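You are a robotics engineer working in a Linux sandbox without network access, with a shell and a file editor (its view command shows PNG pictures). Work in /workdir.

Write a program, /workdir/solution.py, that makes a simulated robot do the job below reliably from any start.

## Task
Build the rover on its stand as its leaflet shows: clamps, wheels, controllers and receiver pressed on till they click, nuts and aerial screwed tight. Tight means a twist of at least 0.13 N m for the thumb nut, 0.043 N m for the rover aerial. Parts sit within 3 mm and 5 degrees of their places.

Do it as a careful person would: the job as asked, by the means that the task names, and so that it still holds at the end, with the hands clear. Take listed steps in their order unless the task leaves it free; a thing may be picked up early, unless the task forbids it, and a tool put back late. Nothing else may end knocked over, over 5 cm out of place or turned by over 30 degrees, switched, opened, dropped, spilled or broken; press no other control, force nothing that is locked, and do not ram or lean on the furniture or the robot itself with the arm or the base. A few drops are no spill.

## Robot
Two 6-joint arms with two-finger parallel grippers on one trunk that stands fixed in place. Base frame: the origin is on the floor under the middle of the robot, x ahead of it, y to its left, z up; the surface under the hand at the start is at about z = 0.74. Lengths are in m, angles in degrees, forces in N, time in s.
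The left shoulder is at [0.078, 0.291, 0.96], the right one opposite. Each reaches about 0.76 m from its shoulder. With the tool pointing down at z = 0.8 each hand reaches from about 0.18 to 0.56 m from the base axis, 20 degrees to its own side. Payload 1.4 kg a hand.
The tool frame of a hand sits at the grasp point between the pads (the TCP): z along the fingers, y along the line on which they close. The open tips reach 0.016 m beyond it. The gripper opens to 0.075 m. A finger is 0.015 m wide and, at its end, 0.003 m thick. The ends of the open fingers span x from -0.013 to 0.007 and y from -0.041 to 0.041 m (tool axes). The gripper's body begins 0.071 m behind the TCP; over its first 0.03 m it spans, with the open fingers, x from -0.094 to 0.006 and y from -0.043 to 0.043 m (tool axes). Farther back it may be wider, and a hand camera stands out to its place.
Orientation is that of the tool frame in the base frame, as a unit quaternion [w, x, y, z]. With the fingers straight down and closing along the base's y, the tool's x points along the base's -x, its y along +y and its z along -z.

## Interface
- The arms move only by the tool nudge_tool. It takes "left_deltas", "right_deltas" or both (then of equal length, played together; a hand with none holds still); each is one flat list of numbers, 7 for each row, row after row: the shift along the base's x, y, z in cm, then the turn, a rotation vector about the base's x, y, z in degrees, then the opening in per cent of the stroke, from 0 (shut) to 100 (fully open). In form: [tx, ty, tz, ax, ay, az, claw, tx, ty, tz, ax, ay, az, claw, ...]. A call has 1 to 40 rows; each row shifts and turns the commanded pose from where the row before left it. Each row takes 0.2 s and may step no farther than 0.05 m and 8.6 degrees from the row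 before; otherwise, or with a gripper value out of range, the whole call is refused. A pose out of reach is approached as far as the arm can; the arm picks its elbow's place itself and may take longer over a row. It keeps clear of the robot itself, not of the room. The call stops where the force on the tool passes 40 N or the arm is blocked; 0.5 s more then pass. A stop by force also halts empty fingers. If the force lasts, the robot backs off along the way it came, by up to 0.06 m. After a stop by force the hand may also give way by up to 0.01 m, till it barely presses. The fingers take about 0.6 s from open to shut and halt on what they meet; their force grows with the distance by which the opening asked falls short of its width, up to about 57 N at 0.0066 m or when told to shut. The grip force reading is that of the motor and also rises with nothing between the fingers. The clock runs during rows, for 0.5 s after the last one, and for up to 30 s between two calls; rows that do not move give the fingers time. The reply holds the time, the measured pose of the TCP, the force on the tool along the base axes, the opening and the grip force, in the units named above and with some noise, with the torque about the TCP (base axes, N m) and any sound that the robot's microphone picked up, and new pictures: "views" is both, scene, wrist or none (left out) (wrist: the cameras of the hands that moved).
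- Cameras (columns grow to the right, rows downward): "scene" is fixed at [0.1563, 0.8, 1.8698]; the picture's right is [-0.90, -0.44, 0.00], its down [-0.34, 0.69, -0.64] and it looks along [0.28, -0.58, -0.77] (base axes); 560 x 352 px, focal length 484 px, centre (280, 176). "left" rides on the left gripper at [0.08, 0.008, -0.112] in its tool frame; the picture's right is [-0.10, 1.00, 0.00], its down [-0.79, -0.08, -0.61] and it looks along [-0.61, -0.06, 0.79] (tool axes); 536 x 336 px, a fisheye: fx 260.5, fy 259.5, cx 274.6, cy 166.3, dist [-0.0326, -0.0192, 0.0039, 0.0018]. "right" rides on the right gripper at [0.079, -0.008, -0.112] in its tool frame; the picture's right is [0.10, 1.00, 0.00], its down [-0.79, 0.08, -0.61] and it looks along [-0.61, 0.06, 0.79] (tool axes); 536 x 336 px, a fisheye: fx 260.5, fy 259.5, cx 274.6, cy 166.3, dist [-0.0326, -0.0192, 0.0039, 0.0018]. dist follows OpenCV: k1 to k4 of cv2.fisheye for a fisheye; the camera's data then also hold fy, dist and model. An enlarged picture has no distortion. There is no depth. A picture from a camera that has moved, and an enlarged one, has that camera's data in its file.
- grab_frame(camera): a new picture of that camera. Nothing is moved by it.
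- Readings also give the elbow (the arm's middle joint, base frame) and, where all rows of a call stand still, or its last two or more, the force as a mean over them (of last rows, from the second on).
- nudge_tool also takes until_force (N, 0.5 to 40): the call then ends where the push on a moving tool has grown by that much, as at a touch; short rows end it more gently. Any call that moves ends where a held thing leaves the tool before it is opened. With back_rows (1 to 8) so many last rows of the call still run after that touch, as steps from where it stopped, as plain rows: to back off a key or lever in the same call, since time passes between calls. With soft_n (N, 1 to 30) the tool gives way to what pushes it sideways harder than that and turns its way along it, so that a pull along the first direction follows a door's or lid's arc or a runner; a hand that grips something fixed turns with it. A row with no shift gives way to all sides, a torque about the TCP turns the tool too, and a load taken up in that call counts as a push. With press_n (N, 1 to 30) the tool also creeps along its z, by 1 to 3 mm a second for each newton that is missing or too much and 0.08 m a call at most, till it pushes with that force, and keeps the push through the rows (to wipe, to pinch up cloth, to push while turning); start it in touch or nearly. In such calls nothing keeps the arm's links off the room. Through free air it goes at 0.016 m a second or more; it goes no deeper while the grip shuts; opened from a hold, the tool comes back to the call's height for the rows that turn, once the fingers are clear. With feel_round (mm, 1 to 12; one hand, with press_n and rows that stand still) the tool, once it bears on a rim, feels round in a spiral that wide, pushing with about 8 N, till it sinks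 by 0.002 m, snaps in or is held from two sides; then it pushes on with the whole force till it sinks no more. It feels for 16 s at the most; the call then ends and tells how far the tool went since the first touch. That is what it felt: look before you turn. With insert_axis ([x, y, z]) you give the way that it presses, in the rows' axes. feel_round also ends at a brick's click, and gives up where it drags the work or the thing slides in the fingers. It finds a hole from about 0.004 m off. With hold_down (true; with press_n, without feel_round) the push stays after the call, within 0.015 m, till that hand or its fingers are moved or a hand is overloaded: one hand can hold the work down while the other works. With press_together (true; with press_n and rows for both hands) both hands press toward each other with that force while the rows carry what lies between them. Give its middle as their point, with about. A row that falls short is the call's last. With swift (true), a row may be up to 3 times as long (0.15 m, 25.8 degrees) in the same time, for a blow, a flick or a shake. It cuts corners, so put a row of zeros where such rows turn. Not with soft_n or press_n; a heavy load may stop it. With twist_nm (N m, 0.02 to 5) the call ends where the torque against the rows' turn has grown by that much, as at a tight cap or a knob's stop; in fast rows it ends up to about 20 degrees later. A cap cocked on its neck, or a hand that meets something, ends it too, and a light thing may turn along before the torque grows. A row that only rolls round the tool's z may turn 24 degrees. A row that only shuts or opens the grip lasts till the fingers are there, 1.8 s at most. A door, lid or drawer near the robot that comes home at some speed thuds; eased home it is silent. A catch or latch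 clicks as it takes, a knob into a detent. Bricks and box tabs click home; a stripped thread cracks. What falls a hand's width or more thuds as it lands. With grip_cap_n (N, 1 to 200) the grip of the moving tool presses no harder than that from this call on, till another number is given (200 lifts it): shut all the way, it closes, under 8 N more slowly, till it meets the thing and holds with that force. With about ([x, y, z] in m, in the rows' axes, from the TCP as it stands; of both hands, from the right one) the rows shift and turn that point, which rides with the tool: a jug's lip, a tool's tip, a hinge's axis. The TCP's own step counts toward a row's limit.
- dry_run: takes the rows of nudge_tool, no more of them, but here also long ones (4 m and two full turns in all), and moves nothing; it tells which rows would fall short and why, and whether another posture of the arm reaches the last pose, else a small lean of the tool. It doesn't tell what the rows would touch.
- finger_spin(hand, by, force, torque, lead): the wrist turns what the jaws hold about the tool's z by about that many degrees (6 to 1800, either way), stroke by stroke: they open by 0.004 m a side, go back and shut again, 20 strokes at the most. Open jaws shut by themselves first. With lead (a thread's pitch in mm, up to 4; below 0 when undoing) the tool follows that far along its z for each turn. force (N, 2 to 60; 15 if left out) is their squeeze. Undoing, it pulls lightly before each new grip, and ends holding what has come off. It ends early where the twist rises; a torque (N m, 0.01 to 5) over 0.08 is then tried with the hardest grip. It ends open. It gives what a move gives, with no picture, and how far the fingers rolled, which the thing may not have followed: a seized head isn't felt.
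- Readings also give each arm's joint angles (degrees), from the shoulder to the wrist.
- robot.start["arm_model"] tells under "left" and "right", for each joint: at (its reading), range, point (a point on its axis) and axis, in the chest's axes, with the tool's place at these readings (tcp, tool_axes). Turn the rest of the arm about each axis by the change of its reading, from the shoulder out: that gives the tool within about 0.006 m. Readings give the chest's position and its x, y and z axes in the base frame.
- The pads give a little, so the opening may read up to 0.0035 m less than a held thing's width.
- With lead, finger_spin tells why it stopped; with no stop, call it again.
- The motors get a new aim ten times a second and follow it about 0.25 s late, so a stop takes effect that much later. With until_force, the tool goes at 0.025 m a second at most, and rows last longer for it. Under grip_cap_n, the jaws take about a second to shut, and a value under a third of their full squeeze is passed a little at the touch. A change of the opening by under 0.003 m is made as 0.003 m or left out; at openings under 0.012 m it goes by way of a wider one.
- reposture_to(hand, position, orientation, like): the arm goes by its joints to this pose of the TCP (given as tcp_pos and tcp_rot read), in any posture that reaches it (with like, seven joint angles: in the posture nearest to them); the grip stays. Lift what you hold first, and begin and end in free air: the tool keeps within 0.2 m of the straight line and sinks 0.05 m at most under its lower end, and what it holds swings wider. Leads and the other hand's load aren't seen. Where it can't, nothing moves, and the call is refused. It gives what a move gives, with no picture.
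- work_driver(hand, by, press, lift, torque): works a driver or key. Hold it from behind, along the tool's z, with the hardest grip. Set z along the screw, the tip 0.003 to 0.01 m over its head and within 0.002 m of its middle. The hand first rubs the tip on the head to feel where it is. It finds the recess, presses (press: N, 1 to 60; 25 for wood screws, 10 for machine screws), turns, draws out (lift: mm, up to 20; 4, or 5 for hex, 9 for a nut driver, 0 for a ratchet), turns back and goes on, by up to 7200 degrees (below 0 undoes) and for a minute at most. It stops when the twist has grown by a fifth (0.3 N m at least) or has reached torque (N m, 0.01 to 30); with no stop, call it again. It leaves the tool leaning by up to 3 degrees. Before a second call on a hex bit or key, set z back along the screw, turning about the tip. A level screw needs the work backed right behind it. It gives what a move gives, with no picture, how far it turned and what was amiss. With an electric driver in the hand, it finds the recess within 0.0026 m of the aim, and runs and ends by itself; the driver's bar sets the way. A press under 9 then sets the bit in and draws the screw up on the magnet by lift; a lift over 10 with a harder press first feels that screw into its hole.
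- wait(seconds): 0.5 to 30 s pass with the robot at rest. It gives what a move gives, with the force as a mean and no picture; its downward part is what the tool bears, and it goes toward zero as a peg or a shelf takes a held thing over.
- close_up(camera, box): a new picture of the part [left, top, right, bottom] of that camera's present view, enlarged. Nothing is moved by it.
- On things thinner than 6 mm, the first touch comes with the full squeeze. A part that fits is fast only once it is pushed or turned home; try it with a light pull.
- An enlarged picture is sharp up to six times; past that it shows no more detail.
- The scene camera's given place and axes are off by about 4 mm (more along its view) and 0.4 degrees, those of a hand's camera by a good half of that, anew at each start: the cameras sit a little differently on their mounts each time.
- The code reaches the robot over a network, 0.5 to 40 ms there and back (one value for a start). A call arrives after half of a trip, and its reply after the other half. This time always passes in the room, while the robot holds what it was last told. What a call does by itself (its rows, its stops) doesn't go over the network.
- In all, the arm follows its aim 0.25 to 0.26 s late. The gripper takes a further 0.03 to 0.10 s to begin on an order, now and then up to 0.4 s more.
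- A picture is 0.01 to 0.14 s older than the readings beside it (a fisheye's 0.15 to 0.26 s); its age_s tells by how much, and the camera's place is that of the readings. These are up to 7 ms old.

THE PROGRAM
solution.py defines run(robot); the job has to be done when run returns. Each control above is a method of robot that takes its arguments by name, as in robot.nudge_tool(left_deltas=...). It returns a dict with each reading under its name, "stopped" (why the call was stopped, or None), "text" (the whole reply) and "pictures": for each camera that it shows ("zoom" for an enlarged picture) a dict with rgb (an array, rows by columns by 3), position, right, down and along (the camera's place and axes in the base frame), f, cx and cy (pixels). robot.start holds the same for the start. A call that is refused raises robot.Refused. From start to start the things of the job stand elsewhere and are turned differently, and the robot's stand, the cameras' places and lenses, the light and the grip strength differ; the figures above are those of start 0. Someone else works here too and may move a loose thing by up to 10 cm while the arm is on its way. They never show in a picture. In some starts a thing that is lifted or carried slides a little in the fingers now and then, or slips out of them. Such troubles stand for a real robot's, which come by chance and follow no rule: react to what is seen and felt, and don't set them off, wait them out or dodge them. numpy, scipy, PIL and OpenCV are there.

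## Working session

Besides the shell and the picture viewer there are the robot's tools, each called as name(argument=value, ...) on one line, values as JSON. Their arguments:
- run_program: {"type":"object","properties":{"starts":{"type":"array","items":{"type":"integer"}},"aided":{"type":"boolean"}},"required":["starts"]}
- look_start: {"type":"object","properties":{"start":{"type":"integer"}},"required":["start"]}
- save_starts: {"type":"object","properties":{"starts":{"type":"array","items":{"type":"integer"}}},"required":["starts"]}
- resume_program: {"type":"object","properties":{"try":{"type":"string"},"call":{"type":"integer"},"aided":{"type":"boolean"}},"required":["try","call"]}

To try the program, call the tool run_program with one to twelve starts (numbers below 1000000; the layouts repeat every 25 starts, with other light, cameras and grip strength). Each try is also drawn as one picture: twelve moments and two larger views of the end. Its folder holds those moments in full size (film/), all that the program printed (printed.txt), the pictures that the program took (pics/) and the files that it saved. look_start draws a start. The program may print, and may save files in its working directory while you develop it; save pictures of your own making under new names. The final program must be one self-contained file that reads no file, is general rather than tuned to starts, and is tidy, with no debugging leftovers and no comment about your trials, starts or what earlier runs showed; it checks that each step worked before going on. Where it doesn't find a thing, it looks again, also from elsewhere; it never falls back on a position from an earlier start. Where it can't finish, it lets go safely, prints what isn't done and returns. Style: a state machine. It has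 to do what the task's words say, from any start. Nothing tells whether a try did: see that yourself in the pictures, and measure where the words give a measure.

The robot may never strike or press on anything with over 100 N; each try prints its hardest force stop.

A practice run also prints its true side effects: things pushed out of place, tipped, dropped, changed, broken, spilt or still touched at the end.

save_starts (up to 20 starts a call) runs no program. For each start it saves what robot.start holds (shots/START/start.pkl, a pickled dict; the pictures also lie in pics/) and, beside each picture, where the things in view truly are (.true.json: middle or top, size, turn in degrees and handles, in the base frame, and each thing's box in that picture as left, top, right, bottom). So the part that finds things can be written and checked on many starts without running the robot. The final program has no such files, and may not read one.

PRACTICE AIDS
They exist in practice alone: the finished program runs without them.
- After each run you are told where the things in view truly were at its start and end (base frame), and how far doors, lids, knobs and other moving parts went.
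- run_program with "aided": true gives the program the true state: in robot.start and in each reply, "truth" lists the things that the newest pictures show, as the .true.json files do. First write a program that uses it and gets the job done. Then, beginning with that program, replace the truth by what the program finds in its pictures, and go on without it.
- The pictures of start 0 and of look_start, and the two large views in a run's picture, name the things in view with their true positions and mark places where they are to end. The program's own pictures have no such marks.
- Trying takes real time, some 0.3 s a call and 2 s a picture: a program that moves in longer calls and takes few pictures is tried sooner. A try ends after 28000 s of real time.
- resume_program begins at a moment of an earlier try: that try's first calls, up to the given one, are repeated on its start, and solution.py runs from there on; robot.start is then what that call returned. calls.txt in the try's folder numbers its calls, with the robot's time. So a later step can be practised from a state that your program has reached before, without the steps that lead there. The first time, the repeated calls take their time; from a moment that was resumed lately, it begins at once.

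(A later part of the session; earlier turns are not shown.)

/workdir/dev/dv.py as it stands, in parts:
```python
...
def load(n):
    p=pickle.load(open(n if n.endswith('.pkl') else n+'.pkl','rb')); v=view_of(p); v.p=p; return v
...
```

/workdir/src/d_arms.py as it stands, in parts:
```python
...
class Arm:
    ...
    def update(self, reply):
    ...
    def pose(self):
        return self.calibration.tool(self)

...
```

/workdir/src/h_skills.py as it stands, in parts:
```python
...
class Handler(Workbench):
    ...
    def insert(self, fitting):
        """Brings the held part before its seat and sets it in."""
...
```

```bash
cd /workdir; sort -k4 -n /tmp/mem.txt | tail -1; for n in 0 1 2 3 4 5 6 7 8 9; do echo "== $n: $(grep -E 'STATE|TROUBLE' runs/020_start$n/log.txt | awk '{ if ($3=="STATE") {k=$5; if (k!=last) printf("\n  %s %s %s:",$1,$2,k); last=k; printf(" %s",$4)} else printf(" !!")}' | sed 's/plan inspect plan/pip/g; s/choose//g' | cut -c1-260)"; done
```

```text
01:12:32 Mem: 3984 1340 2158 13 723 2644 2.82 2.59 1.52 7/180 6899
== 0: 
  [0 0s] None: survey calibrate tidy drag plan tidy 
  [55 112s] 0: pip take fit check 
  [169 242s] 1: pip take fit check 
  [203 291s] 2: pip take fit check 
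  [242 345s] 3: pip take fit check 
  [272 387s] 4: pip take stage pip take fit check fasten check fasten check fasten check 
  [361 536s] 5: pip take fit !! recover !! recover plan take stage pip take fit check fasten check 
  [574 832s] 6: plan finish
== 1: 
  [0 0s] None: survey calibrate tidy drag plan tidy drag search plan tidy drag plan tidy drag search plan tidy 
  [75 154s] 0: pip take fit check 
  [103 193s] 1: pip take fit check 
  [136 242s] 2: pip take fit check 
  [174 293s] 3: pip take fit !! recover pip take fit !! recover plan inspect search pip take !! recover pip take !! recover pip take !! recover pip take !! recover pip take !! recover pip take !! recover pip take !! recover pip take !! recover pip take !! fini
== 2: 
  [0 0s] None: survey calibrate tidy drag plan tidy drag search plan tidy drag plan tidy drag search plan tidy 
  [75 170s] 0: pip take fit check 
  [108 216s] 1: pip take fit !! recover pip take fit !! recover pip take fit !! recover pip take fit !! recover pip take fit check 
  [244 421s] 2: pip take fit check 
  [272 464s] 3: pip take fit check 
  [307 514s] 4: pip take fit !! recover pip take fit check plan finish
== 3: 
  [0 0s] None: survey calibrate tidy drag plan tidy drag search plan tidy 
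  [66 131s] 0: pip take fit !! recover search pip take fit check 
  [112 206s] 1: pip take fit check 
  [142 254s] 2: pip take fit check 
  [193 318s] 3: pip take fit check 
  [226 362s] 4: pip take stage pip take fit check fasten check 
  [287 510s] 5: pip take fit check fasten check 
  [329 574s] 6: plan finish
== 4: 
  [0 0s] None: survey calibrate tidy 
  [53 101s] 0: pip take fit check 
  [82 147s] 1: pip take fit !! recover pip take fit check 
  [159 256s] 2: pip take fit check 
  [190 298s] 3: pip take fit check fasten check 
  [242 365s] 4: pip take fit check fasten check 
  [285 440s] 5: pip take stage pip take fit check fasten check fasten check fasten check finish
== 5: 
  [0 0s] None: survey calibrate tidy drag plan tidy drag search plan tidy 
  [63 125s] 0: pip take fit check 
  [152 226s] 1: pip take fit check fasten check 
  [198 290s] 2: pip take fit check 
  [226 329s] 3: pip take fit check 
  [257 369s] 4: pip take stage pip take fit check fasten check 
  [322 487s] 5: plan drag search pip take stage pip take fit check fasten check 
  [398 610s] 6: pip take fit check fasten check fasten check fasten check plan finish
== 6: 
  [0 0s] None: survey calibrate tidy drag plan tidy drag search plan tidy 
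  [64 126s] 0: pip take fit check 
  [117 193s] 1: pip take fit check 
  [154 240s] 2: pip take fit check 
  [185 281s] 3: pip take fit check 
  [214 319s] 4: pip take stage pip take fit check fasten check 
  [275 411s] 5: pip take stage pip take fit check plan finish
== 7: 
  [0 0s] None: survey calibrate tidy drag plan tidy drag search plan tidy 
  [58 120s] 0: pip take fit check 
  [105 176s] 1: pip take fit check 
  [155 234s] 2: pip take fit check 
  [191 280s] 3: pip take fit check 
  [233 329s] 4: pip take fit check plan take search pip take stage pip drag search pip take fit check fasten check 
  [379 602s] 5: plan drag search plan drag search plan drag plan drag search plan drag search plan drag search finish
== 8: 
  [0 0s] None: survey calibrate tidy drag plan tidy drag search plan tidy drag plan tidy drag search plan tidy drag plan tidy drag search plan tidy drag plan tidy drag search plan tidy 
  [104 273s] 0: pip take fit check 
  [158 341s] 1: pip take fit check 
  [185 380s] 2: pip take fit check 
  [215 420s] 3: pip take !! recover pip take !! recover plan take !! recover pip take search pip take !! recover pip take !! recover pip take !! recover pip take !! recover pip take !! recover pip take !! recover pip take !! recover pip take !! recover plan fi
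== 9: 
  [0 0s] None: survey calibrate tidy drag plan tidy drag search plan tidy drag search plan tidy drag plan tidy drag search plan tidy drag plan tidy drag search plan tidy drag plan tidy drag search plan tidy 
  [116 270s] 0: plan inspect search pip take fit check 
  [164 342s] 1: pip take fit !! recover pip take fit !! recover pip take fit !! recover pip take fit !! recover pip take fit !! recover pip take fit !! recover pip take fit check 
  [390 644s] 2: pip take fit !! recover plan inspect search pip take fit check 
  [528 821s] 3: pip take fit !! recover pip take !! recover pip take !! recover pip take fit !! recover pip take fit !! recover pip take !! recover pip take !! recover pip take !! recover pip take !! recover pip take !! recover pip take !! recover plan finish
```

```bash
cd /workdir; awk '/STATE choose 2/{f=1} f' runs/020_start8/log.txt | head -60 | cut -c1-200; ls runs/020_start8/tr | grep jpg | awk -F_ '$1>=215 && $1<=250' | tr '\n' ' '
```

```text
[215 420s] STATE choose 2 motor
[215 420s] STATE plan 3 motor
[215 420s]    ROUTE right 5.0  1.84 [669.25  39.58 750.67]
[215 420s] STATE inspect 3 motor
[217 426s]   see motor found 0.89 sure 0.85 surprise 1.4 moved [ 0.04  0.2  -0.05  1.52 -1.08  0.48]
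[217 426s] STATE plan 3 motor
[217 426s]    ROUTE right 5.0  1.98 [670.76  38.5  750.38]
[217 426s] STATE take 3 motor
[220 430s]   see motor found 0.87 sure 0.84 surprise 2.6 moved [-0.11  0.27  0.11 -1.42  0.66  0.92]
[226 437s]    grip 0.0 for 5.0 [-1.24  1.99 -2.8   6.46  5.73 12.7 ]
[226 437s] TROUBLE the fingers missed the motor
[226 437s] STATE recover 3 motor
[228 440s] STATE plan 3 motor
[228 440s]    ROUTE right 5.0  1.78 [669.34  39.17 750.82]
[228 440s] STATE inspect 3 motor
[230 445s]   see motor found 0.89 sure 0.83 surprise 1.0 moved [ 0.14  0.08 -0.07  1.47  0.58  0.59]
[230 445s] STATE plan 3 motor
[230 445s]    ROUTE right 5.0  1.92 [670.81  39.75 750.49]
[230 445s] STATE take 3 motor
[231 448s]    ! nudge_tool stopped: stopped in row 5 (right hand): the arm was blocked; the commanded pose is now the measured one
[231 448s] TROUBLE the right arm stopped in row 5 (right hand): the arm was blocked; the commanded pose is now the measured one
[231 448s] STATE recover 3 motor
[231 448s] STATE plan 3 motor
[231 448s]    ROUTE right 5.0  1.92 [670.81  39.75 750.49]
[231 448s] STATE take 3 motor
[234 450s]   see motor found 0.91 sure 0.87 surprise 6.9 moved [-0.    0.27  0.24 -0.17 -0.3   1.92]
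[240 455s]    grip 0.0 for 5.0 [ -2.89   5.44  -4.48 -24.9    7.62 139.62]
[240 455s] TROUBLE the fingers missed the motor
[240 455s] STATE recover 3 motor
[240 455s] STATE plan 3 motor
[240 455s]    ROUTE right 5.0  1.33 [670.63  39.45 751.82]
[240 455s] STATE inspect 3 motor
[242 457s]   see motor found 0.89 sure 0.83 surprise 0.3 moved [ 0.08  0.08 -0.26 -1.13  0.7  -0.4 ]
[242 457s] STATE plan 3 motor
[242 457s]    ROUTE left 20.0 staged 2.86 [669.5   40.15 749.5 ]
[242 457s] STATE take 3 motor
[246 470s]   see motor found 0.22 sure 0.09 surprise 11.9 moved [-0.1   0.09  0.06 -5.93  4.11 -2.92]
[246 470s] STATE search 3 motor
[248 471s]   see round found 0.0 sure 0.0 surprise 0.0 moved [0. 0. 0. 0. 0. 0.]
[259 474s]   see round found 0.0 sure 0.0 surprise 0.0 moved [0. 0. 0. 0. 0. 0.]
[259 474s]    found motor [675.41  42.78 750.25] 0.73
[259 474s] STATE plan 3 motor
[259 474s]    ROUTE right 5.0  2.09 [675.41  42.78 750.25]
[259 474s] STATE inspect 3 motor
[261 475s]   see motor found 0.89 sure 0.83 surprise 0.7 moved [ 0.1   0.09 -1.   -3.72 -1.87  0.36]
[261 475s] STATE plan 3 motor
[261 475s]    ROUTE right 5.0  2.06 [671.69  40.91 750.26]
[261 475s] STATE take 3 motor
[264 478s]   see motor found 0.89 sure 0.85 surprise 5.5 moved [-0.03  0.13  0.22 -0.69 -0.3   1.73]
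[270 484s]    grip 0.0 for 5.0 [ -3.64   6.06  -4.44 -34.02   5.05 165.02]
[270 484s] TROUBLE the fingers missed the motor
[270 484s] STATE recover 3 motor
[270 484s] STATE plan 3 motor
[270 484s]    ROUTE right 5.0  1.46 [671.    40.61 751.63]
[270 484s] STATE inspect 3 motor
[272 486s]   see motor found 0.88 sure 0.83 surprise 1.4 moved [ 0.11  0.14 -0.33  0.89 -0.13  0.8 ]
[272 486s] STATE plan 3 motor
[272 486s]    ROUTE right 5.0  1.83 [671.89  40.48 750.7 ]
[272 486s] STATE take 3 motor
[275 489s]   see motor found 0.88 sure 0.84 surprise 4.8 moved [-0.02  0.08  0.29 -1.14 -0.58  1.56]
0215_chassis.jpg 0215_motor.jpg 0217_motor.jpg 0220_motor.jpg 0230_motor.jpg 0234_motor.jpg 0242_motor.jpg 0246_motor.jpg 0248_round.jpg 
```

```bash
cd /workdir; ls runs/020_start8; sed -n 216,242p runs/020_start8/calls.txt | cut -c1-220; grep -h TEXT runs/020_start*/log.txt | sed 's/^[^]]*\]//; s/[-0-9.]\+/#/g' | sort | uniq -c | sort -rn | head
```

```text
calls.txt
ck
film
film.png
log.txt
overview.pkl
overview21.pkl
pics
printed.txt
solution.py
tr
216 425.5 s nudge_tool
217 425.5 s close_up
218 428.0 s nudge_tool
219 429.6 s nudge_tool
220 429.6 s close_up
221 431.6 s nudge_tool
222 432.6 s nudge_tool
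223 433.5 s nudge_tool
224 434.4 s nudge_tool
225 435.4 s nudge_tool
226 436.9 s nudge_tool
227 437.8 s nudge_tool
228 439.9 s nudge_tool
229 445.0 s nudge_tool
230 445.0 s close_up
231 447.9 s nudge_tool
232 449.1 s nudge_tool
233 449.8 s nudge_tool
234 449.8 s close_up
235 450.9 s nudge_tool
236 451.7 s nudge_tool
237 452.4 s nudge_tool
238 453.1 s nudge_tool
239 453.9 s nudge_tool
240 455.4 s nudge_tool
241 457.2 s nudge_tool
242 457.2 s close_up
     10     TEXT heard: snap
      2     TEXT heard: thud
```

```bash
cd /workdir; cat > /tmp/q.py <<'E'
import sys; sys.path.insert(0,'/workdir/dev')
from harness import *
from i_machine import *
for f in sys.argv[1:]:
    j=pickle.load(open(f,'rb'))
    print(f)
    for a in j.arms:
        print(' ',a.hand,'q',np.round(a.q,1),'aim-read',np.round(gap(a.read,a.aim),1),'pos',np.round(a.pose[:3,3]*1000), 'sag',np.round(a.sag*1000,1))
    a=j.carry.arm
    print(a.reply['text'][:1200])
E
python /tmp/q.py runs/020_start8/ck/0226_recover.pkl runs/020_start8/ck/0231_recover.pkl runs/020_start8/ck/0240_recover.pkl
```

```text
runs/020_start8/ck/0226_recover.pkl
  left q [  1.3 -50.  109.5  85.4  90.6   0.5] aim-read [-0.2  0.2  0.5  1.   1.2 -1.1] pos [ 159.  318. 1085.] sag [0. 0. 0.]
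  right q [ 39.1  99.8   0.4  32.6 109.3 -79.9] aim-read [  1.3  -2.2   2.8  -8.5  -9.2 -11.9] pos [654.  66. 771.] sag [-2.5 -2.5 -2.5]
t: 436.9
left_tcp_pos: [0.1602, 0.2991, 1.083]
left_tcp_rot: [0.3, 0.002, 0.954, 0.0]
left_wrist_force: [0.4, -0.5, -0.6]
left_mean force: [0.05, 0.23, -0.08]
left_torque: [-0.05, 0.02, 0.05]
left_grip_width: 0.0749
left_finger_force: 0.1
left_joint angles: [1.4, -50.0, 0.0, 109.7, 85.4, 90.8, 0.9]
left_elbow: [-0.1222, 0.304, 1.1301]
right_tcp_pos: [0.6529, 0.0574, 0.7776]
right_tcp_rot: [-0.316, 0.744, -0.517, 0.282]
right_wrist_force: [-2.8, -2.6, 0.6]
right_mean force: [-3.81, -2.97, 0.79]
right_torque: [-0.01, -0.02, -0.02]
right_grip_width: 0.0
right_finger_force: 41.4
right_joint angles: [39.1, 99.8, 0.0, 0.4, 32.6, 109.3, -79.9]
right_elbow: [0.2781, -0.1231, 0.915]
right joints allow a turn about the tool's z of: [200.0, -30.0]
chest position: [-0.0, 0.0, 0.9599]
chest axes: [[1.0, 0.0, 0.0], [0.0, 1.0, 0.0], [0.0, 0.0, 1.0]]
runs/020_start8/ck/0231_recover.pkl
  left q [  1.7 -50.1 109.7  85.4  91.    1.2] aim-read [0. 0. 0. 0. 0. 0.] pos [ 158.  318. 1085.] sag [0. 0. 0.]
  right q [ 41.2  86.1   1.4  49.7 110.9 -76.9] aim-read [0. 0. 0. 0. 0. 0.] pos [627.  69. 878.] sag [-1.2 -1.2 -1.2]
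t: 447.9
left_tcp_pos: [0.1602, 0.2989, 1.083]
left_tcp_rot: [0.3, 0.002, 0.954, 0.001]
left_wrist_force: [-0.6, 1.0, -0.3]
left_torque: [-0.02, 0.03, -0.03]
left_grip_width: 0.0749
left_finger_force: 0.1
left_joint angles: [1.7, -50.1, 0.0, 109.7, 85.4, 91.0, 1.2]
left_elbow: [-0.122, 0.3051, 1.1299]
right_tcp_pos: [0.625, 0.062, 0.8843]
right_tcp_rot: [-0.289, 0.751, -0.528, 0.271]
right_wrist_force: [-1.5, 0.0, -0.1]
right_torque: [-0.01, -0.03, -0.01]
right_grip_width: 0.0095
right_finger_force: 0.0
right_joint angles: [41.2, 86.1, 0.0, 1.4, 49.7, 110.9, -76.9]
right_elbow: [0.2729, -0.1128, 0.9782]
right joints allow a turn about the tool's z of: [0.0, 0.0]
chest position: [-0.0, 0.0, 0.9599]
chest axes: [[1.0, 0.0, 0.0], [0.0, 1.0, 0.0], [0.0, 0.0, 1.0]]
stops so far: 1
stopped in row 5 (right hand): the arm was blocked; the commanded pose is now the measured one
runs/020_start8/ck/0240_recover.pkl
  left q [  1.7 -50.1 109.7  85.4  91.    1.2] aim-read [0. 0. 0. 0. 0. 0.] pos [ 158.  318. 1085.] sag [0. 0. 0.]
  right q [ 41.3  82.    4.8  50.7 111.  -76.3] aim-read [   2.7   -5.4    4.5   27.2  -10.2 -143.8] pos [624.  68. 899.] sag [ 2.5 -2.5 -2.5]
t: 455.4
left_tcp_pos: [0.1602, 0.2989, 1.083]
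left_tcp_rot: [0.3, 0.002, 0.954, 0.001]
left_wrist_force: [0.4, 1.3, -0.8]
left_mean force: [-0.24, 1.0, 0.11]
left_torque: [0.01, 0.0, -0.01]
left_grip_width: 0.0749
left_finger_force: 0.0
left_joint angles: [1.7, -50.1, 0.0, 109.7, 85.4, 91.0, 1.1]
left_elbow: [-0.122, 0.3051, 1.1299]
right_tcp_pos: [0.6216, 0.06, 0.9052]
right_tcp_rot: [-0.288, 0.75, -0.531, 0.269]
right_wrist_force: [-0.1, -0.1, 0.8]
right_mean force: [1.18, 1.13, 0.89]
right_torque: [0.03, 0.02, 0.02]
right_grip_width: 0.0
right_finger_force: 41.7
right_joint angles: [41.3, 82.0, 0.0, 4.8, 50.7, 111.0, -76.3]
right_elbow: [0.2719, -0.1139, 0.997]
right joints allow a turn about the tool's z of: [0.0, 0.0]
chest position: [-0.0, 0.0, 0.9599]
chest axes: [[1.0, 0.0, 0.0], [0.0, 1.0, 0.0], [0.0, 0.0, 1.0]]
stops so far: 1
```

```bash
cd /workdir; sed -n 95,170p src/a_geometry.py; python - <<'E'
import pickle
s=pickle.load(open('/workdir/shots/8/start.pkl','rb'))
for j in s['arm_model']['right'] if isinstance(s['arm_model']['right'],list) else s['arm_model']['right'].items(): print(j)
E
```

```text
def level(M):
    """The frame at M's origin with the base's axes, as seen from M."""
    return inv(M) @ pose(None, M[:3, 3])


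def square_to(v):
    """Two unit vectors at right angles to v and to each other."""
    return np.linalg.svd(v[None])[2][1:]


def heading(v):
    return np.degrees(np.arctan2(v[1], v[0]))


def wrap(a):
    return (a + 180) % 360 - 180


def tool_axes(yaw, lean, side=0.0):
    """Fingers down and camera behind, leaned outward about the closing line, then sideways, then turned."""
    return rz(yaw) @ ry(-lean) @ rx(side) @ np.diag([-1.0, 1.0, -1.0])


# ---------------------------------------------------------------- the arm's kinematics

UPPER, FORE, ELBOW_STEP, WRIST, HAND, CRANK = 0.264, 0.245, 0.06, 0.074, 0.1657, 0.044
LOW = np.array([-75.0, -88, 22, -88, 2, -118])
HIGH = np.array([75.0, 118, 150, 88, 178, 118])


def shoulder(hand):
    return np.array([0.06, 0.3 * SIDE[hand], 0.96])


def links(hand, q):
    """The frames after each joint, and last the TCP."""
    s = SIDE[hand]
    steps = [pose(rz(-s * q[0]), shoulder(hand)), pose(ry(q[1]), (0.02, 0, 0)), pose(ry(q[2]), (0, 0, UPPER)),
             pose(ry(q[3]), (-ELBOW_STEP, 0, FORE)), pose(rx(-s * (q[4] - 90)), (0, 0, WRIST)), pose(rz(-s * q[5])),
             pose(None, (CRANK, 0, HAND))]
    return list(itertools.accumulate(steps, np.matmul))


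def forward(hand, q):
    return links(hand, q)[-1]


def inverse(hand, M):
    """The joint angles for a TCP pose, or for a stack of them. Out of reach, the elbow comes out straight."""
    s, x, z = SIDE[hand], M[..., :3, 0].T, M[..., :3, 2].T
    w = (M[..., :3, 3] - shoulder(hand)).T - HAND * z - CRANK * x
    yaw = np.arctan2(w[1], w[0])
    (x_out, x_side), (z_out, z_side) = ((np.cos(yaw) * v[0] + np.sin(yaw) * v[1],
                                         np.cos(yaw) * v[1] - np.sin(yaw) * v[0]) for v in (x, z))
    pitch, swing = np.arctan2(z_out, z[2]) % (2 * np.pi), np.arcsin(np.clip(z_side, -1, 1))
    roll = np.arctan2(np.cos(swing) * x_side - np.sin(swing) * (np.sin(pitch) * x_out + np.cos(pitch) * x[2]),
                      np.cos(pitch) * x_out - np.sin(pitch) * x[2])
    out, up = np.hypot(w[0], w[1]) - 0.02 - WRIST * np.sin(pitch), w[2] - WRIST * np.cos(pitch)
    fore = np.hypot(FORE, ELBOW_STEP)
    bend = np.arccos(np.clip((out ** 2 + up ** 2 - UPPER ** 2 - fore ** 2) / (2 * UPPER * fore), -1, 1))
    lift = np.arctan2(out, up) - np.arctan2(fore * np.sin(bend), UPPER + fore * np.cos(bend))
    elbow = bend + np.arctan2(ELBOW_STEP, FORE)
    return np.degrees([-s * yaw, lift, elbow, pitch - lift - elbow, np.pi / 2 + s * swing, -s * roll]).T


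def joint_motions(hand, q, frame):
    """For each joint (a column), the six numbers of the motion that one degree gives, in the axes of frame."""
    s, back = -SIDE[hand], inv(frame)
    return np.array([sign * carry_over(back @ link)[:, axis]
                     for link, axis, sign in zip(links(hand, q), (2, 1, 1, 1, 0, 2), (s, 1, 1, 1, s, s))]).T
('at', [-36.0, 5.31, 0.0, 87.85, 86.39, 90.68, -35.96])
('range', [[-148.0, 173.0], [-88.0, 118.0], [0.0, 0.0], [2.0, 175.0], [-88.0, 88.0], [2.0, 178.0], [-118.0, 118.0]])
('point', [[0.06, -0.3, -0.0409], [0.0762, -0.3117, 0.0], [0.0762, -0.3117, 0.0], [0.0959, -0.3261, 0.2629], [0.2965, -0.4718, 0.3093], [0.3289, -0.4954, 0.2356], [0.297, -0.4727, 0.2]])
('axis', [[0.0, 0.0, 1.0], [0.5878, 0.809, 0.0], [0.0, 0.0, 0.0], [0.5878, 0.809, 0.0], [0.5878, 0.809, 0.0], [-0.809, 0.5878, -0.0079], [-0.0005, -0.0142, -0.9999]])
('slides', [False, False, False, False, False, False, False])
('tcp', [0.2529, -0.4745, 0.069])
('tool_axes', [[-1.0, 0.0009, 0.0005], [0.0008, 0.9999, -0.0142], [-0.0005, -0.0142, -0.9999]])
```

```bash
cd /workdir; cat > /tmp/q2.py <<'E'
import sys; sys.path.insert(0,'/workdir/dev')
from harness import *
from i_machine import *
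for n in range(10):
    out=[]
    for f in sorted(glob.glob(f'/workdir/runs/020_start{n}/ck/*.pkl')):
        j=pickle.load(open(f,'rb'))
        for a in j.arms:
            if a.q[2]<20: out.append(f'{os.path.basename(f)[:-4]}:{a.hand[0]}{a.q[2]:.0f}')
    print(n,' '.join(out[:8]),len(out))
E
python /tmp/q2.py; for n in 1 9; do grep -E 'grip|TROUBLE|ROUTE' runs/020_start$n/log.txt | tail -32 | cut -c1-150; done
```

```text
0 0375_fit:r15 1
1 0061_search:r15 0465_inspect:r15 0465_plan:r15 3
2 0049_drag:r17 0049_tidy:r17 0122_recover:r18 0143_recover:r20 4
3 0077_recover:l18 0080_search:l15 2
4  0
5 0187_check:r17 0188_fasten:r17 2
6  0
7  0
8 0217_plan:r1 0217_take:r1 0226_recover:r0 0228_inspect:r1 0228_plan:r1 0230_plan:r2 0230_take:r2 0231_plan:r1 49
9 0203_recover:r18 0226_recover:r15 0480_inspect:r20 0480_plan:r20 4
[484 623s]    ROUTE right 5.0  0.22 [ 578.27 -191.92  749.56]
[486 625s]    ROUTE right 5.0  0.22 [ 577.59 -189.61  749.87]
[495 637s]    grip 0.0 for 5.0 [-0.05  0.09  0.18 -4.54  3.04 12.61]
[495 637s] TROUBLE the fingers missed the motor
[497 640s]    ROUTE right 5.0  0.22 [ 578.23 -191.62  749.91]
[499 642s]    ROUTE right 5.0  0.31 [ 577.61 -188.76  750.05]
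[508 654s]    grip 0.0 for 5.0 [-0.04  0.28  0.15 -3.67  2.9  14.37]
[508 654s] TROUBLE the fingers missed the motor
[510 657s]    ROUTE right 5.0  0.22 [ 578.68 -191.87  749.46]
[512 660s]    ROUTE right 5.0  0.22 [ 577.48 -190.55  749.97]
[521 672s]    grip 0.0 for 5.0 [ 0.09 -0.21  0.13 -3.78  3.82 14.32]
[521 672s] TROUBLE the fingers missed the motor
[523 675s]    ROUTE right 5.0  0.22 [ 577.96 -191.23  749.87]
[525 678s]    ROUTE right 5.0  0.22 [ 577.76 -188.97  750.  ]
[534 690s]    grip 0.0 for 5.0 [-0.14  0.4  -0.21 -5.62  2.52 11.51]
[534 690s] TROUBLE the fingers missed the motor
[536 693s]    ROUTE right 5.0  0.32 [ 578.1  -191.02  749.97]
[538 696s]    ROUTE right 5.0  0.22 [ 578.04 -189.56  749.55]
[547 708s]    grip 0.0 for 5.0 [ 0.16 -0.1   0.03 -3.71  2.78 16.55]
[547 708s] TROUBLE the fingers missed the motor
[549 711s]    ROUTE right 5.0  0.22 [ 578.2  -191.25  749.85]
[551 714s]    ROUTE right 5.0  0.22 [ 577.55 -189.46  749.93]
[560 725s]    grip 0.0 for 5.0 [ 0.03 -0.2   0.08 -3.47  2.4  15.  ]
[560 725s] TROUBLE the fingers missed the motor
[562 728s]    ROUTE right 5.0  0.22 [ 577.81 -190.62  749.65]
[564 731s]    ROUTE right 5.0  0.22 [ 577.48 -189.32  749.94]
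[573 742s]    grip 0.0 for 5.0 [ 0.02  0.07 -0.16 -3.63  0.87 14.75]
[573 742s] TROUBLE the fingers missed the motor
[575 745s]    ROUTE right 5.0  0.22 [ 578.   -191.77  749.89]
[577 748s]    ROUTE right 5.0  0.31 [ 577.38 -189.48  750.  ]
[586 758s]    grip 0.0 for 5.0 [-0.12 -0.21  0.25 -2.87  3.46 16.41]
[586 758s] TROUBLE the fingers missed the motor
[739 1046s]    ROUTE right 5.0  0.26 [ 649.33 -293.64  750.91]
[748 1056s]    grip 3.5 for 5.0 [-0.22  0.39 -0.05 -3.4  -0.76  1.14]
[925 1233s] TROUBLE the motor does not go into its seat
[934 1248s]    ROUTE right 5.0  0.26 [ 646.22 -293.81  752.45]
[936 1250s]    ROUTE right 5.0  0.58 [ 641.15 -290.7   749.24]
[945 1261s]    grip 3.2 for 5.0 [-0.11 -0.08 -0.02  1.37  0.35  7.76]
[1090 1407s] TROUBLE the motor does not go into its seat
[1098 1420s]    ROUTE right 5.0  0.24 [ 637.72 -292.09  752.61]
[1100 1422s]    ROUTE right 5.0  0.33 [ 636.33 -289.01  750.1 ]
[1109 1432s]    grip 0.0 for 5.0 [ 0.06  0.39 -0.15 -0.97  0.21  8.18]
[1109 1432s] TROUBLE the fingers missed the motor
[1111 1436s]    ROUTE right 5.0  0.27 [ 636.6  -289.88  750.15]
[1113 1438s]    ROUTE right 5.0  0.33 [ 640.19 -285.33  750.13]
[1122 1449s]    grip 0.0 for 5.0 [ 0.09  0.35  0.04 -0.69 -0.26  8.11]
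[1122 1449s] TROUBLE the fingers missed the motor
[1124 1453s]    ROUTE right 5.0  0.32 [ 640.02 -285.27  750.13]
[1126 1455s]    ROUTE right 5.0  0.35 [ 643.66 -279.06  750.21]
[1135 1466s]    grip 0.0 for 5.0 [ 0.18  0.06 -0.2   0.57  0.35  9.25]
[1135 1466s] TROUBLE the fingers missed the motor
[1137 1469s]    ROUTE right 5.0  0.28 [ 643.34 -279.4   750.34]
[1139 1471s]    ROUTE right 5.0  0.41 [ 644.42 -277.72  750.06]
[1148 1482s]    grip 0.0 for 5.0 [-0.02 -0.53 -0.14  3.54 -0.3  14.59]
[1148 1482s] TROUBLE the fingers missed the motor
[1150 1486s]    ROUTE right 5.0  0.31 [ 643.97 -278.62  750.24]
[1152 1488s]    ROUTE right 5.0  0.38 [ 644.42 -277.57  750.14]
[1161 1498s]    grip 0.0 for 5.0 [-0.1  -0.02 -0.05  0.26 -0.2   8.94]
[1161 1498s] TROUBLE the fingers missed the motor
[1163 1502s]    ROUTE right 5.0  0.29 [ 644.1  -278.5   750.36]
[1165 1504s]    ROUTE right 5.0  0.36 [ 644.95 -277.19  750.14]
[1174 1514s]    grip 0.0 for 5.0 [ 0.15  0.19  0.08 -1.81 -0.32  6.81]
[1174 1514s] TROUBLE the fingers missed the motor
[1176 1517s]    ROUTE right 5.0  0.33 [ 644.58 -278.59  750.89]
```

```bash
cd /workdir; cat dev/m.py; ls runs/020_start1/tr | grep jpg | awk -F_ '$1>=480 && $1<=502' | tr '\n' ' '; ls runs/020_start9/tr | grep jpg | awk -F_ '$1>=1098 && $1<=1118' | tr '\n' ' '; python dev/m.py 4 400 runs/020_start1/tr/{0486,0489,0499,0502}_motor.jpg runs/020_start9/tr/{1100,1103,1113,1116}_motor.jpg
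```

```text
from dv import *
# montage of trace pictures: m.py cols size files...
cols,size=int(sys.argv[1]),int(sys.argv[2])
montage([np.array(Image.open(f).convert('RGB')) for f in sys.argv[3:]],cols,size=size)
0486_motor.jpg 0489_motor.jpg 0499_motor.jpg 0502_motor.jpg 1100_motor.jpg 1103_motor.jpg 1113_motor.jpg 1116_motor.jpg 
```

View /tmp/a.png

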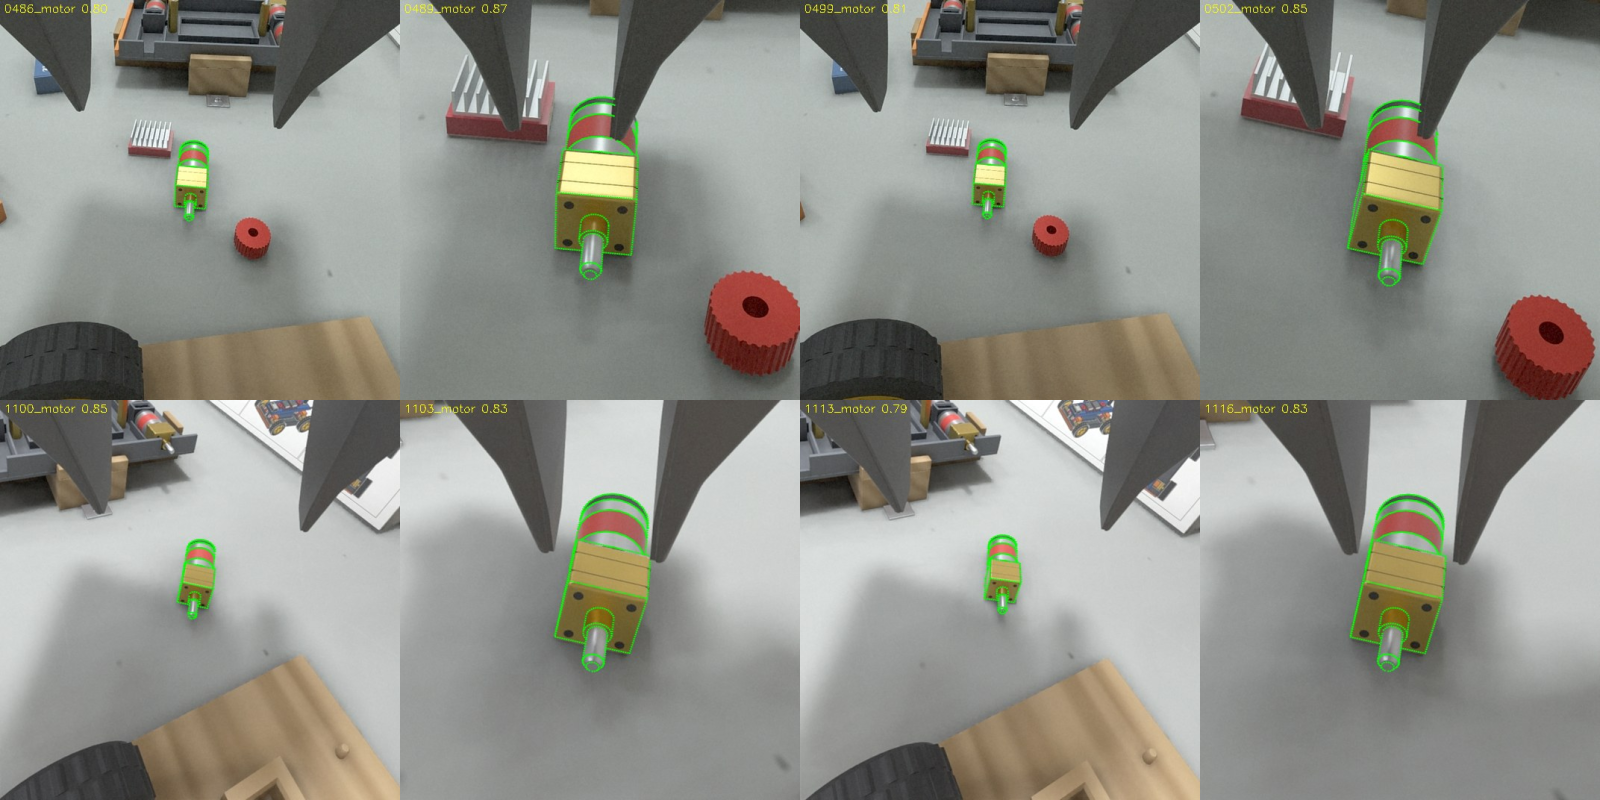

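```bash
cd /workdir; cat > /tmp/q3.py <<'E'
import sys; sys.path.insert(0,'/workdir/dev')
from harness import *
from i_machine import *
import collections
seen=collections.Counter(); ex={}; keys=collections.Counter()
for n in range(10):
    out=[]
    for f in sorted(glob.glob(f'/workdir/runs/020_start{n}/ck/*.pkl')):
        j=pickle.load(open(f,'rb'))
        for a in j.arms:
            if hasattr(a,'reply'):
                keys.update(a.reply.keys())
                for l in a.reply['text'].split('\n'):
                    k=re.sub(r'[-\d.]+','#',l); seen[k]+=1; ex.setdefault(k,(f,l))
        g=[gap(a.read,a.aim)[3:] for a in j.arms]
        out.append(f"{os.path.basename(f)[1:4]}:"+'/'.join(f'{np.linalg.norm(x):.0f}' for x in g))
    print(n,' '.join(dict.fromkeys(out)))
for k,v in seen.items():
    if v<500: print(v,ex[k][0][14:],ex[k][1][:250])
print([k for k,v in keys.items()])
E
python /tmp/q3.py
```

```text
0 000:0/0 013:1/1 052:1/2 055:2/2 058:2/4 066:2/6 168:2/7 169:2/7 171:2/4 179:2/7 202:2/6 203:2/6 206:5/2 215:6/2 241:6/2 242:6/2 245:1/3 254:1/7 271:1/6 272:1/6 275:5/2 284:7/2 291:3/2 293:3/2 301:3/2 317:3/2 318:3/2 329:0/15 330:0/15 343:0/14 344:0/14 360:0/13 361:0/13 363:0/10 375:0/36 505:0/8 513:0/0 515:0/7 524:0/5 531:0/6 534:3/1 542:5/1 557:5/1 558:5/1 573:3/4 574:3/4
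1 000:0/0 013:1/1 052:2/1 054:2/1 061:2/4 063:2/1 066:3/0 073:9/0 075:3/0 077:2/0 085:9/0 102:3/0 103:3/0 106:2/4 118:2/9 135:2/4 136:2/4 138:2/5 148:2/7 173:2/5 174:2/5 176:2/4 186:2/10 306:2/8 315:2/4 317:2/5 328:2/8 456:2/8 465:2/19 469:2/22 471:2/21 473:2/17 482:2/22 484:2/18 486:2/19 495:2/20 497:2/17 499:2/17 508:2/21 510:2/17 512:2/24 521:2/21 523:2/16 525:2/16 534:2/19 536:2/17 538:2/21 547:2/23 549:2/17 551:2/18 560:2/22 562:2/17 564:2/18 573:2/21 575:2/18 577:2/20 586:2/23
2 000:0/0 010:1/1 049:2/1 052:7/2 059:5/2 061:3/2 064:1/6 073:1/2 075:1/2 077:1/3 089:1/6 107:1/3 108:1/3 110:1/3 120:1/4 122:1/4 130:1/1 132:1/3 141:1/6 143:1/2 151:1/2 153:1/2 162:1/4 164:1/2 172:1/1 174:1/4 182:1/6 184:1/3 192:1/1 194:1/2 203:1/5 243:1/3 244:1/3 247:4/3 256:6/3 271:4/3 272:4/3 274:3/3 282:6/3 306:4/3 307:4/3 309:4/3 319:3/3 441:16/3 450:3/3 452:2/3 462:4/3 485:7/3 486:7/3
3 000:0/0 010:1/1 051:3/0 054:2/2 064:5/2 066:2/2 068:4/2 076:7/2 077:0/0 080:4/0 082:3/0 084:2/0 094:7/0 111:5/0 112:5/0 115:4/3 124:4/5 141:4/2 142:4/2 144:4/1 153:4/4 192:4/4 193:4/4 196:4/2 207:11/2 225:5/2 226:5/2 229:2/4 239:2/4 246:2/5 248:2/1 256:2/3 271:2/4 272:2/4 286:5/4 287:5/4 289:3/4 297:3/4 314:4/4 315:4/4 328:5/4 329:5/4
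4 000:0/0 014:2/1 053:2/2 056:4/1 064:6/1 081:5/1 082:5/1 085:3/3 093:3/7 098:0/0 107:0/2 109:0/8 121:0/4 158:0/2 159:0/2 162:5/7 170:6/7 189:5/7 190:5/7 193:2/8 205:2/3 228:2/1 229:2/1 241:2/3 242:2/3 244:2/7 255:2/5 270:2/1 271:2/1 284:5/5 285:5/5 287:3/5 295:7/5 302:4/5 304:3/5 312:5/5 325:3/5 326:3/5 339:5/5 340:5/5 357:5/5 358:5/5 375:17/0 376:17/0
5 000:0/0 010:1/2 049:3/1 051:3/4 061:3/3 063:3/2 065:3/3 076:3/6 151:3/2 152:3/2 154:3/5 164:3/5 187:3/3 188:3/3 197:3/4 198:3/4 200:3/4 209:3/2 225:3/2 226:3/2 228:3/6 238:3/5 256:3/3 257:3/3 259:3/6 269:3/4 276:3/3 279:3/5 288:3/5 305:4/5 306:4/5 321:2/3 322:2/3 333:5/5 335:1/5 337:3/5 345:5/5 352:2/5 354:3/5 363:3/5 380:3/5 381:3/5 397:3/0 398:3/0 400:3/3 409:3/6 430:3/3 431:3/3 445:1/4 446:1/4 461:15/0 462:15/0 472:12/0 473:12/0
6 000:0/0 012:2/1 053:2/1 055:2/3 062:2/4 064:2/3 066:2/3 075:2/5 116:2/2 117:2/2 119:2/3 128:2/3 153:2/5 154:2/5 156:2/3 166:2/5 184:2/3 185:2/3 187:2/3 195:2/7 213:2/3 214:2/3 216:2/2 224:2/5 231:2/3 233:2/2 242:2/4 257:2/4 258:2/4 274:2/3 275:2/3 277:2/1 285:2/3 292:2/5 295:5/2 305:5/2 322:3/2 323:3/2
7 000:0/0 010:1/2 047:2/1 049:2/2 056:2/2 058:2/1 060:2/3 068:2/6 104:2/5 105:2/5 109:2/2 118:2/4 154:2/4 155:2/4 157:2/3 166:2/4 190:2/2 191:2/2 193:2/3 203:2/1 232:2/2 233:2/2 235:2/3 244:2/1 259:2/1 260:2/1 263:2/7 298:3/5 300:3/5 309:6/5 316:4/5 318:2/5 326:5/5 328:1/5 330:1/5 339:5/5 362:6/5 363:6/5 378:1/2 379:1/2 383:1/6 385:1/2 390:3/3 413:1/2 415:1/6 425:1/3 427:1/1 432:4/3 434:6/3 439:2/4 489:1/3
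8 000:0/0 010:2/2 049:2/2 055:1/2 063:1/7 074:1/3 079:3/6 081:3/1 084:4/2 089:2/5 091:2/4 094:4/2 099:5/5 101:5/2 104:5/2 107:2/4 119:2/10 157:2/4 158:2/4 160:2/6 168:2/8 184:2/5 185:2/5 187:2/2 195:2/5 214:2/4 215:2/4 217:2/43 226:2/17 228:2/33 230:2/64 231:0/0 240:0/147 242:0/61 246:537/605 259:284/415 261:284/58 270:284/173 272:284/70 281:284/188 283:284/82 292:284/210 294:284/95 303:284/232 305:284/110 314:284/249 316:284/124 325:284/268 327:284/138 336:284/278 338:284/159 347:284/306
9 000:0/0 012:2/2 051:2/1 054:3/2 061:5/2 063:4/2 074:5/2 076:1/2 079:2/1 087:6/4 089:1/4 091:3/4 100:3/6 103:3/2 105:4/2 113:2/7 116:2/2 121:2/3 123:2/2 125:2/6 136:2/11 163:2/4 164:2/4 166:2/5 175:2/6 179:2/4 188:2/0 190:2/5 199:2/7 203:2/2 212:2/1 214:2/5 222:2/7 226:2/2 234:2/2 236:2/4 245:2/6 272:2/6 281:2/3 283:2/11 295:2/5 299:2/7 307:2/4 309:2/8 321:2/4 348:2/6 357:2/4 359:2/8 371:2/5 389:2/3 390:2/3 393:2/7 406:3/6 471:3/8 480:3/7 485:1/8 487:1/8 490:2/12 502:2/5 527:2/6 528:2/6 530:2/12 542:2/7 702:2/7 711:2/7 713:2/14 722:2/13 724:2/6 726:2/13 735:2/13 737:2/6 739:2/13 751:2/6 925:2/7 934:2/9 936:2/11 948:2/5 090:2/9 098:2/10 100:2/15 109:2/15 111:2/11 113:2/15 122:2/14 124:2/10 126:2/12 135:2/16 137:2/9 139:2/14 148:2/20 150:2/10 152:2/11 161:2/15 163:2/10 165:2/11 174:2/13 176:2/10
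111 020_start0/ck/0329_check.pkl stops so far: 1
16 020_start0/ck/0375_fit.pkl right hand out of reach, approached as far as the arm can: row 1 (row 1: the arm is stretched; short by 0.006 m and 2.0 degrees)
116 020_start0/ck/0513_recover.pkl stops so far: 3, the hardest at 40 N
2 020_start0/ck/0513_recover.pkl stopped in row 2 (right hand): the force on the tool passed its limit at 40 N (the readings are from after the stop); the commanded pose is now the measured one
1 020_start3/ck/0077_recover.pkl stopped in row 19 (left hand): the held thing left the tool; the commanded pose is now the measured one
3 020_start8/ck/0231_plan.pkl stopped in row 5 (right hand): the arm was blocked; the commanded pose is now the measured one
43 020_start8/ck/0246_search.pkl left hand out of reach, approached as far as the arm can: row 4 (row 4: joint 4 at its end (1 is at the shoulder); short by 0.012 m and 1.0 degrees)
6 020_start8/ck/0316_plan.pkl right hand out of reach, approached as far as the arm can: row 1 (row 1: the arm can't take that pose from this posture; short by 0.04 m and 3.0 degrees)
['stopped', 'text', 't', 'left_tcp_pos', 'left_tcp_rot', 'left_wrist_force', 'left_torque', 'left_grip_width', 'left_finger_force', 'left_joint angles', 'left_elbow', 'right_tcp_pos', 'right_tcp_rot', 'right_wrist_force', 'right_torque', 'right_grip_width', 'right_finger_force', 'right_joint angles', 'right_elbow', "left joints allow a turn about the tool's z of", 'chest position', 'chest axes', 'pictures', "right joints allow a turn about the tool's z of", 'left_mean force', 'right_mean force', 'stops so far', 'right hand out of reach, approached as far as the arm can', 'stopped in row 2 (right hand)', 'stopped in row 19 (left hand)', 'stopped in row 5 (right hand)', 'left hand out of reach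, approached as far as the arm can']
```

```bash
cd /workdir; cat > solution.py <<'E'
import numpy as np
def run(robot):
    def go(tag,*moves,still=2):
        rows=[]
        for m in moves:
            m=np.array(m+(0,)*(6-len(m)),float); n=int(max(np.linalg.norm(m[:3])/4,np.linalg.norm(m[3:])/8))+1
            rows+=[[*(m/n),100]]*n
        rows+=[[0,0,0,0,0,0,100]]*still
        r=robot.nudge_tool(right_deltas=[float(v) for row in rows for v in row])
        print(tag,len(rows),r['t'],r['right_tcp_pos'],r['right_tcp_rot'],r['right_joint angles'],[l for l in r['text'].split('\n') if 'reach' in l or 'stop' in l or 'short' in l])
        return r
    print(robot.start['right_tcp_pos'])
    go('a',(20,10,-10,0,-40,0))
    go('in',(-5,0,0)); go('ref',(5,0,0))
    go('out+back',(30,0,0),(-35,0,0),(5,0,0))
    go('out',(30,0,0))
    go('still')
    go('still')
    go('back',(-15,0,0)); go('fw',(5,0,0))
    for k in range(9): go('step',(1.5,0,0),still=1)
    go('back',(-15,0,0)); go('fw',(5,0,0))
    go('roll out+back',(0,0,0,0,0,140),(0,0,0,0,0,-140),still=1)
    go('in',(-5,0,0)); go('ref',(5,0,0))
E
```

```text
(no output)
```

run_program(starts=[0])

```text
start 0: the program ran to its end; ended at 29 s after 23 calls; force stops 0; side effects: none; picture: runs/021_start0/film.png
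truly, at the start (base frame, m): gear motor middle [0.42, 0.017, 0.75], turned 115.0 degrees; gear motor middle [0.437, -0.166, 0.75], turned 77.0 degrees; gear motor middle [0.495, 0.072, 0.75], turned 111.0 degrees; gear motor middle [0.53, -0.283, 0.75], turned 72.0 degrees; rover battery middle [0.337, 0.133, 0.749], turned 116.0 degrees; rover deck middle [0.735, -0.522, 0.747], turned -112.0 degrees; rover wheel middle [0.557, 0.202, 0.772], turned 106.0 degrees; rover wheel middle [0.552, -0.353, 0.772], turned 105.0 degrees; rover wheel middle [0.564, 0.254, 0.772], turned 106.0 degrees; rover wheel middle [0.552, -0.405, 0.772], turned 105.0 degrees; motor clamp middle [0.69, 0.186, 0.753], turned 155.0 degrees; thumb nut middle [0.476, 0.163, 0.746], turned -152.0 degrees; motor clamp middle [0.687, -0.171, 0.748], turned -167.0 degrees; thumb nut middle [0.356, -0.375, 0.746], turned -65.0 degrees; motor controller middle [0.705, -0.297, 0.748], turned -41.0 degrees; motor controller middle [0.63, 0.076, 0.748], turned 177.0 degrees
truly, at the end (base frame, m): gear motor middle [0.42, 0.017, 0.75], turned 115.0 degrees; gear motor middle [0.437, -0.166, 0.75], turned 77.0 degrees; gear motor middle [0.495, 0.072, 0.75], turned 111.0 degrees; gear motor middle [0.53, -0.283, 0.75], turned 72.0 degrees; rover battery middle [0.337, 0.133, 0.749], turned 116.0 degrees; rover deck middle [0.735, -0.522, 0.747], turned -112.0 degrees; rover wheel middle [0.557, 0.202, 0.772], turned 106.0 degrees; rover wheel middle [0.552, -0.353, 0.772], turned 105.0 degrees; rover wheel middle [0.564, 0.254, 0.772], turned 106.0 degrees; rover wheel middle [0.552, -0.405, 0.772], turned 105.0 degrees; motor clamp middle [0.69, 0.186, 0.753], turned 155.0 degrees; thumb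 nut middle [0.476, 0.163, 0.746], turned -152.0 degrees; motor clamp middle [0.687, -0.171, 0.748], turned -167.0 degrees; thumb nut middle [0.356, -0.375, 0.746], turned -65.0 degrees; motor controller middle [0.705, -0.297, 0.748], turned -41.0 degrees; motor controller middle [0.63, 0.076, 0.748], turned 177.0 degrees
, 0.0, 17.2, 49.5, 88.7, -2.4] []
still 2 9.5 [0.6989, -0.3311, 0.8856] [0.345, 0.0, 0.938, -0.005] [-3.0, 72.9, 0.0, 17.2, 49.5, 88.7, -2.4] []
back 6 11.4 [0.549, -0.3312, 0.8814] [0.339, 0.003, 0.941, -0.007] [-3.9, 26.9, 0.0, 100.5, 13.0, 88.4, -2.9] []
fw 4 12.7 [0.5976, -0.3323, 0.8857] [0.344, 0.002, 0.939, -0.007] [-3.7, 36.2, 0.0, 85.0, 18.5, 88.4, -2.9] []
step 2 13.7 [0.6134, -0.3325, 0.8864] [0.344, 0.002, 0.939, -0.006] [-3.6, 39.8, 0.0, 78.9, 21.1, 88.4, -2.8] []
step 2 14.6 [0.6287, -0.3321, 0.8855] [0.344, 0.002, 0.939, -0.006] [-3.5, 43.4, 0.0, 72.8, 23.5, 88.5, -2.8] []
step 2 15.6 [0.6438, -0.3327, 0.8867] [0.344, 0.001, 0.939, -0.006] [-3.4, 47.2, 0.0, 65.9, 26.6, 88.5, -2.8] []
step 2 16.5 [0.6583, -0.3322, 0.8858] [0.344, 0.001, 0.939, -0.006] [-3.3, 51.6, 0.0, 58.2, 30.0, 88.5, -2.7] []
step 2 17.5 [0.6745, -0.3324, 0.885] [0.344, 0.001, 0.939, -0.006] [-3.2, 56.9, 0.0, 48.5, 34.3, 88.6, -2.6] []
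step 2 18.4 [0.6895, -0.3315, 0.8856] [0.345, 0.001, 0.938, -0.006] [-3.1, 63.7, 0.0, 35.4, 40.5, 88.6, -2.5] []
step 2 19.2 [0.6974, -0.3308, 0.8778] [0.338, 0.0, 0.941, -0.005] [-2.9, 73.9, 0.0, 16.6, 50.0, 88.7, -2.4] ['right hand out of reach, approached as far as the arm can: row 1 (row 1: the arm is stretched; short by 0.005 m and 0.0 degrees)']
step 2 19.9 [0.6974, -0.3308, 0.8785] [0.339, 0.001, 0.941, -0.005] [-3.0, 73.8, 0.0, 16.6, 50.0, 88.7, -2.4] ['right hand out of reach, approached as far as the arm can: row 1 (row 1: the arm is stretched; short by 0.015 m and 0.0 degrees)']
step 2 20.8 [0.6952, -0.331, 0.8719] [0.33, 0.001, 0.944, -0.005] [-3.0, 76.0, 0.0, 13.2, 52.2, 88.7, -2.4] ['right hand out of reach, approached as far as the arm can: row 1 (row 1: the arm is stretched; short by 0.014 m and 0.0 degrees)']
back 6 22.7 [0.5527, -0.3329, 0.8791] [0.343, 0.003, 0.939, -0.007] [-4.1, 27.6, 0.0, 100.1, 12.2, 88.2, -3.1] []
fw 4 24.0 [0.5996, -0.3331, 0.8834] [0.348, 0.002, 0.938, -0.006] [-3.8, 36.6, 0.0, 85.0, 17.7, 88.3, -2.9] []
roll out+back 37 26.6 [0.6031, -0.3302, 0.8909] [0.291, -0.546, 0.764, 0.184] [-10.8, 68.5, 0.0, 21.0, 81.1, 50.7, -78.5] ['right hand out of reach, approached as far as the arm can: row 10 (row 10: joint 4 at its end (1 is at the shoulder); short by 0.001 m and 7.0 degrees)']
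in 4 27.9 [0.552, -0.3312, 0.8829] [0.282, -0.542, 0.768, 0.191] [-12.0, 47.9, 0.0, 61.5, 63.5, 50.7, -80.0] []
ref 4 29.2 [0.5995, -0.3329, 0.8897] [0.288, -0.544, 0.765, 0.187] [-11.1, 67.2, 0.0, 23.8, 80.3, 50.7, -78.8] []
```

```bash
cd /workdir; head -9 runs/021_start0/printed.txt; python - <<'E'
import pickle,glob,sys
sys.path.insert(0,'/workdir/dev')
from harness import *
from i_machine import *
for f in ['runs/020_start0/ck/0375_fit.pkl','runs/020_start8/ck/0246_search.pkl']:
    j=pickle.load(open(f,'rb'))
    for a in j.arms: print({k:v for k,v in a.reply.items() if 'reach' in k})
E
```

```text
[0.2821, -0.4321, 0.9824]
a 9 2.4 [0.4829, -0.3328, 0.8836] [0.344, 0.001, 0.939, -0.006] [-5.1, 13.5, 0.0, 119.1, 7.3, 87.3, -4.0] []
in 4 3.7 [0.4327, -0.3318, 0.8809] [0.34, 0.003, 0.941, -0.006] [-5.6, 3.9, 0.0, 130.7, 5.8, 87.2, -4.3] []
ref 4 5.0 [0.4823, -0.3333, 0.8832] [0.344, 0.001, 0.939, -0.005] [-5.2, 13.4, 0.0, 119.1, 7.3, 87.3, -4.0] []
out+back 21 6.9 [0.7016, -0.3309, 0.8903] [0.353, 0.001, 0.936, -0.006] [-2.9, 72.1, 0.0, 18.1, 48.4, 88.7, -2.4] ['right hand out of reach, approached as far as the arm can: row 6 (row 6: the arm is stretched; short by 0.009 m and 0.0 degrees)']
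out 10 7.6 [0.6988, -0.3311, 0.8856] [0.344, 0.001, 0.939, -0.005] [-3.0, 72.9, 0.0, 17.2, 49.5, 88.7, -2.4] ['right hand out of reach, approached as far as the arm can: row 1 (row 1: the arm is stretched; short by 0.036 m and 0.0 degrees)']
still 2 8.6 [0.6988, -0.3311, 0.8856] [0.345, 0.0, 0.938, -0.005] [-3.0, 72.9, 0.0, 17.2, 49.5, 88.7, -2.4] []
still 2 9.5 [0.6989, -0.3311, 0.8856] [0.345, 0.0, 0.938, -0.005] [-3.0, 72.9, 0.0, 17.2, 49.5, 88.7, -2.4] []
back 6 11.4 [0.549, -0.3312, 0.8814] [0.339, 0.003, 0.941, -0.007] [-3.9, 26.9, 0.0, 100.5, 13.0, 88.4, -2.9] []
{}
{'right hand out of reach, approached as far as the arm can': 'row 1 (row 1: the arm is stretched; short by 0.006 m and 2.0 degrees)'}
{'left hand out of reach, approached as far as the arm can': 'row 4 (row 4: joint 4 at its end (1 is at the shoulder); short by 0.012 m and 1.0 degrees)'}
{'right hand out of reach, approached as far as the arm can': 'row 1 (row 1: the arm is stretched; short by 0.031 m and 4.0 degrees)'}
```

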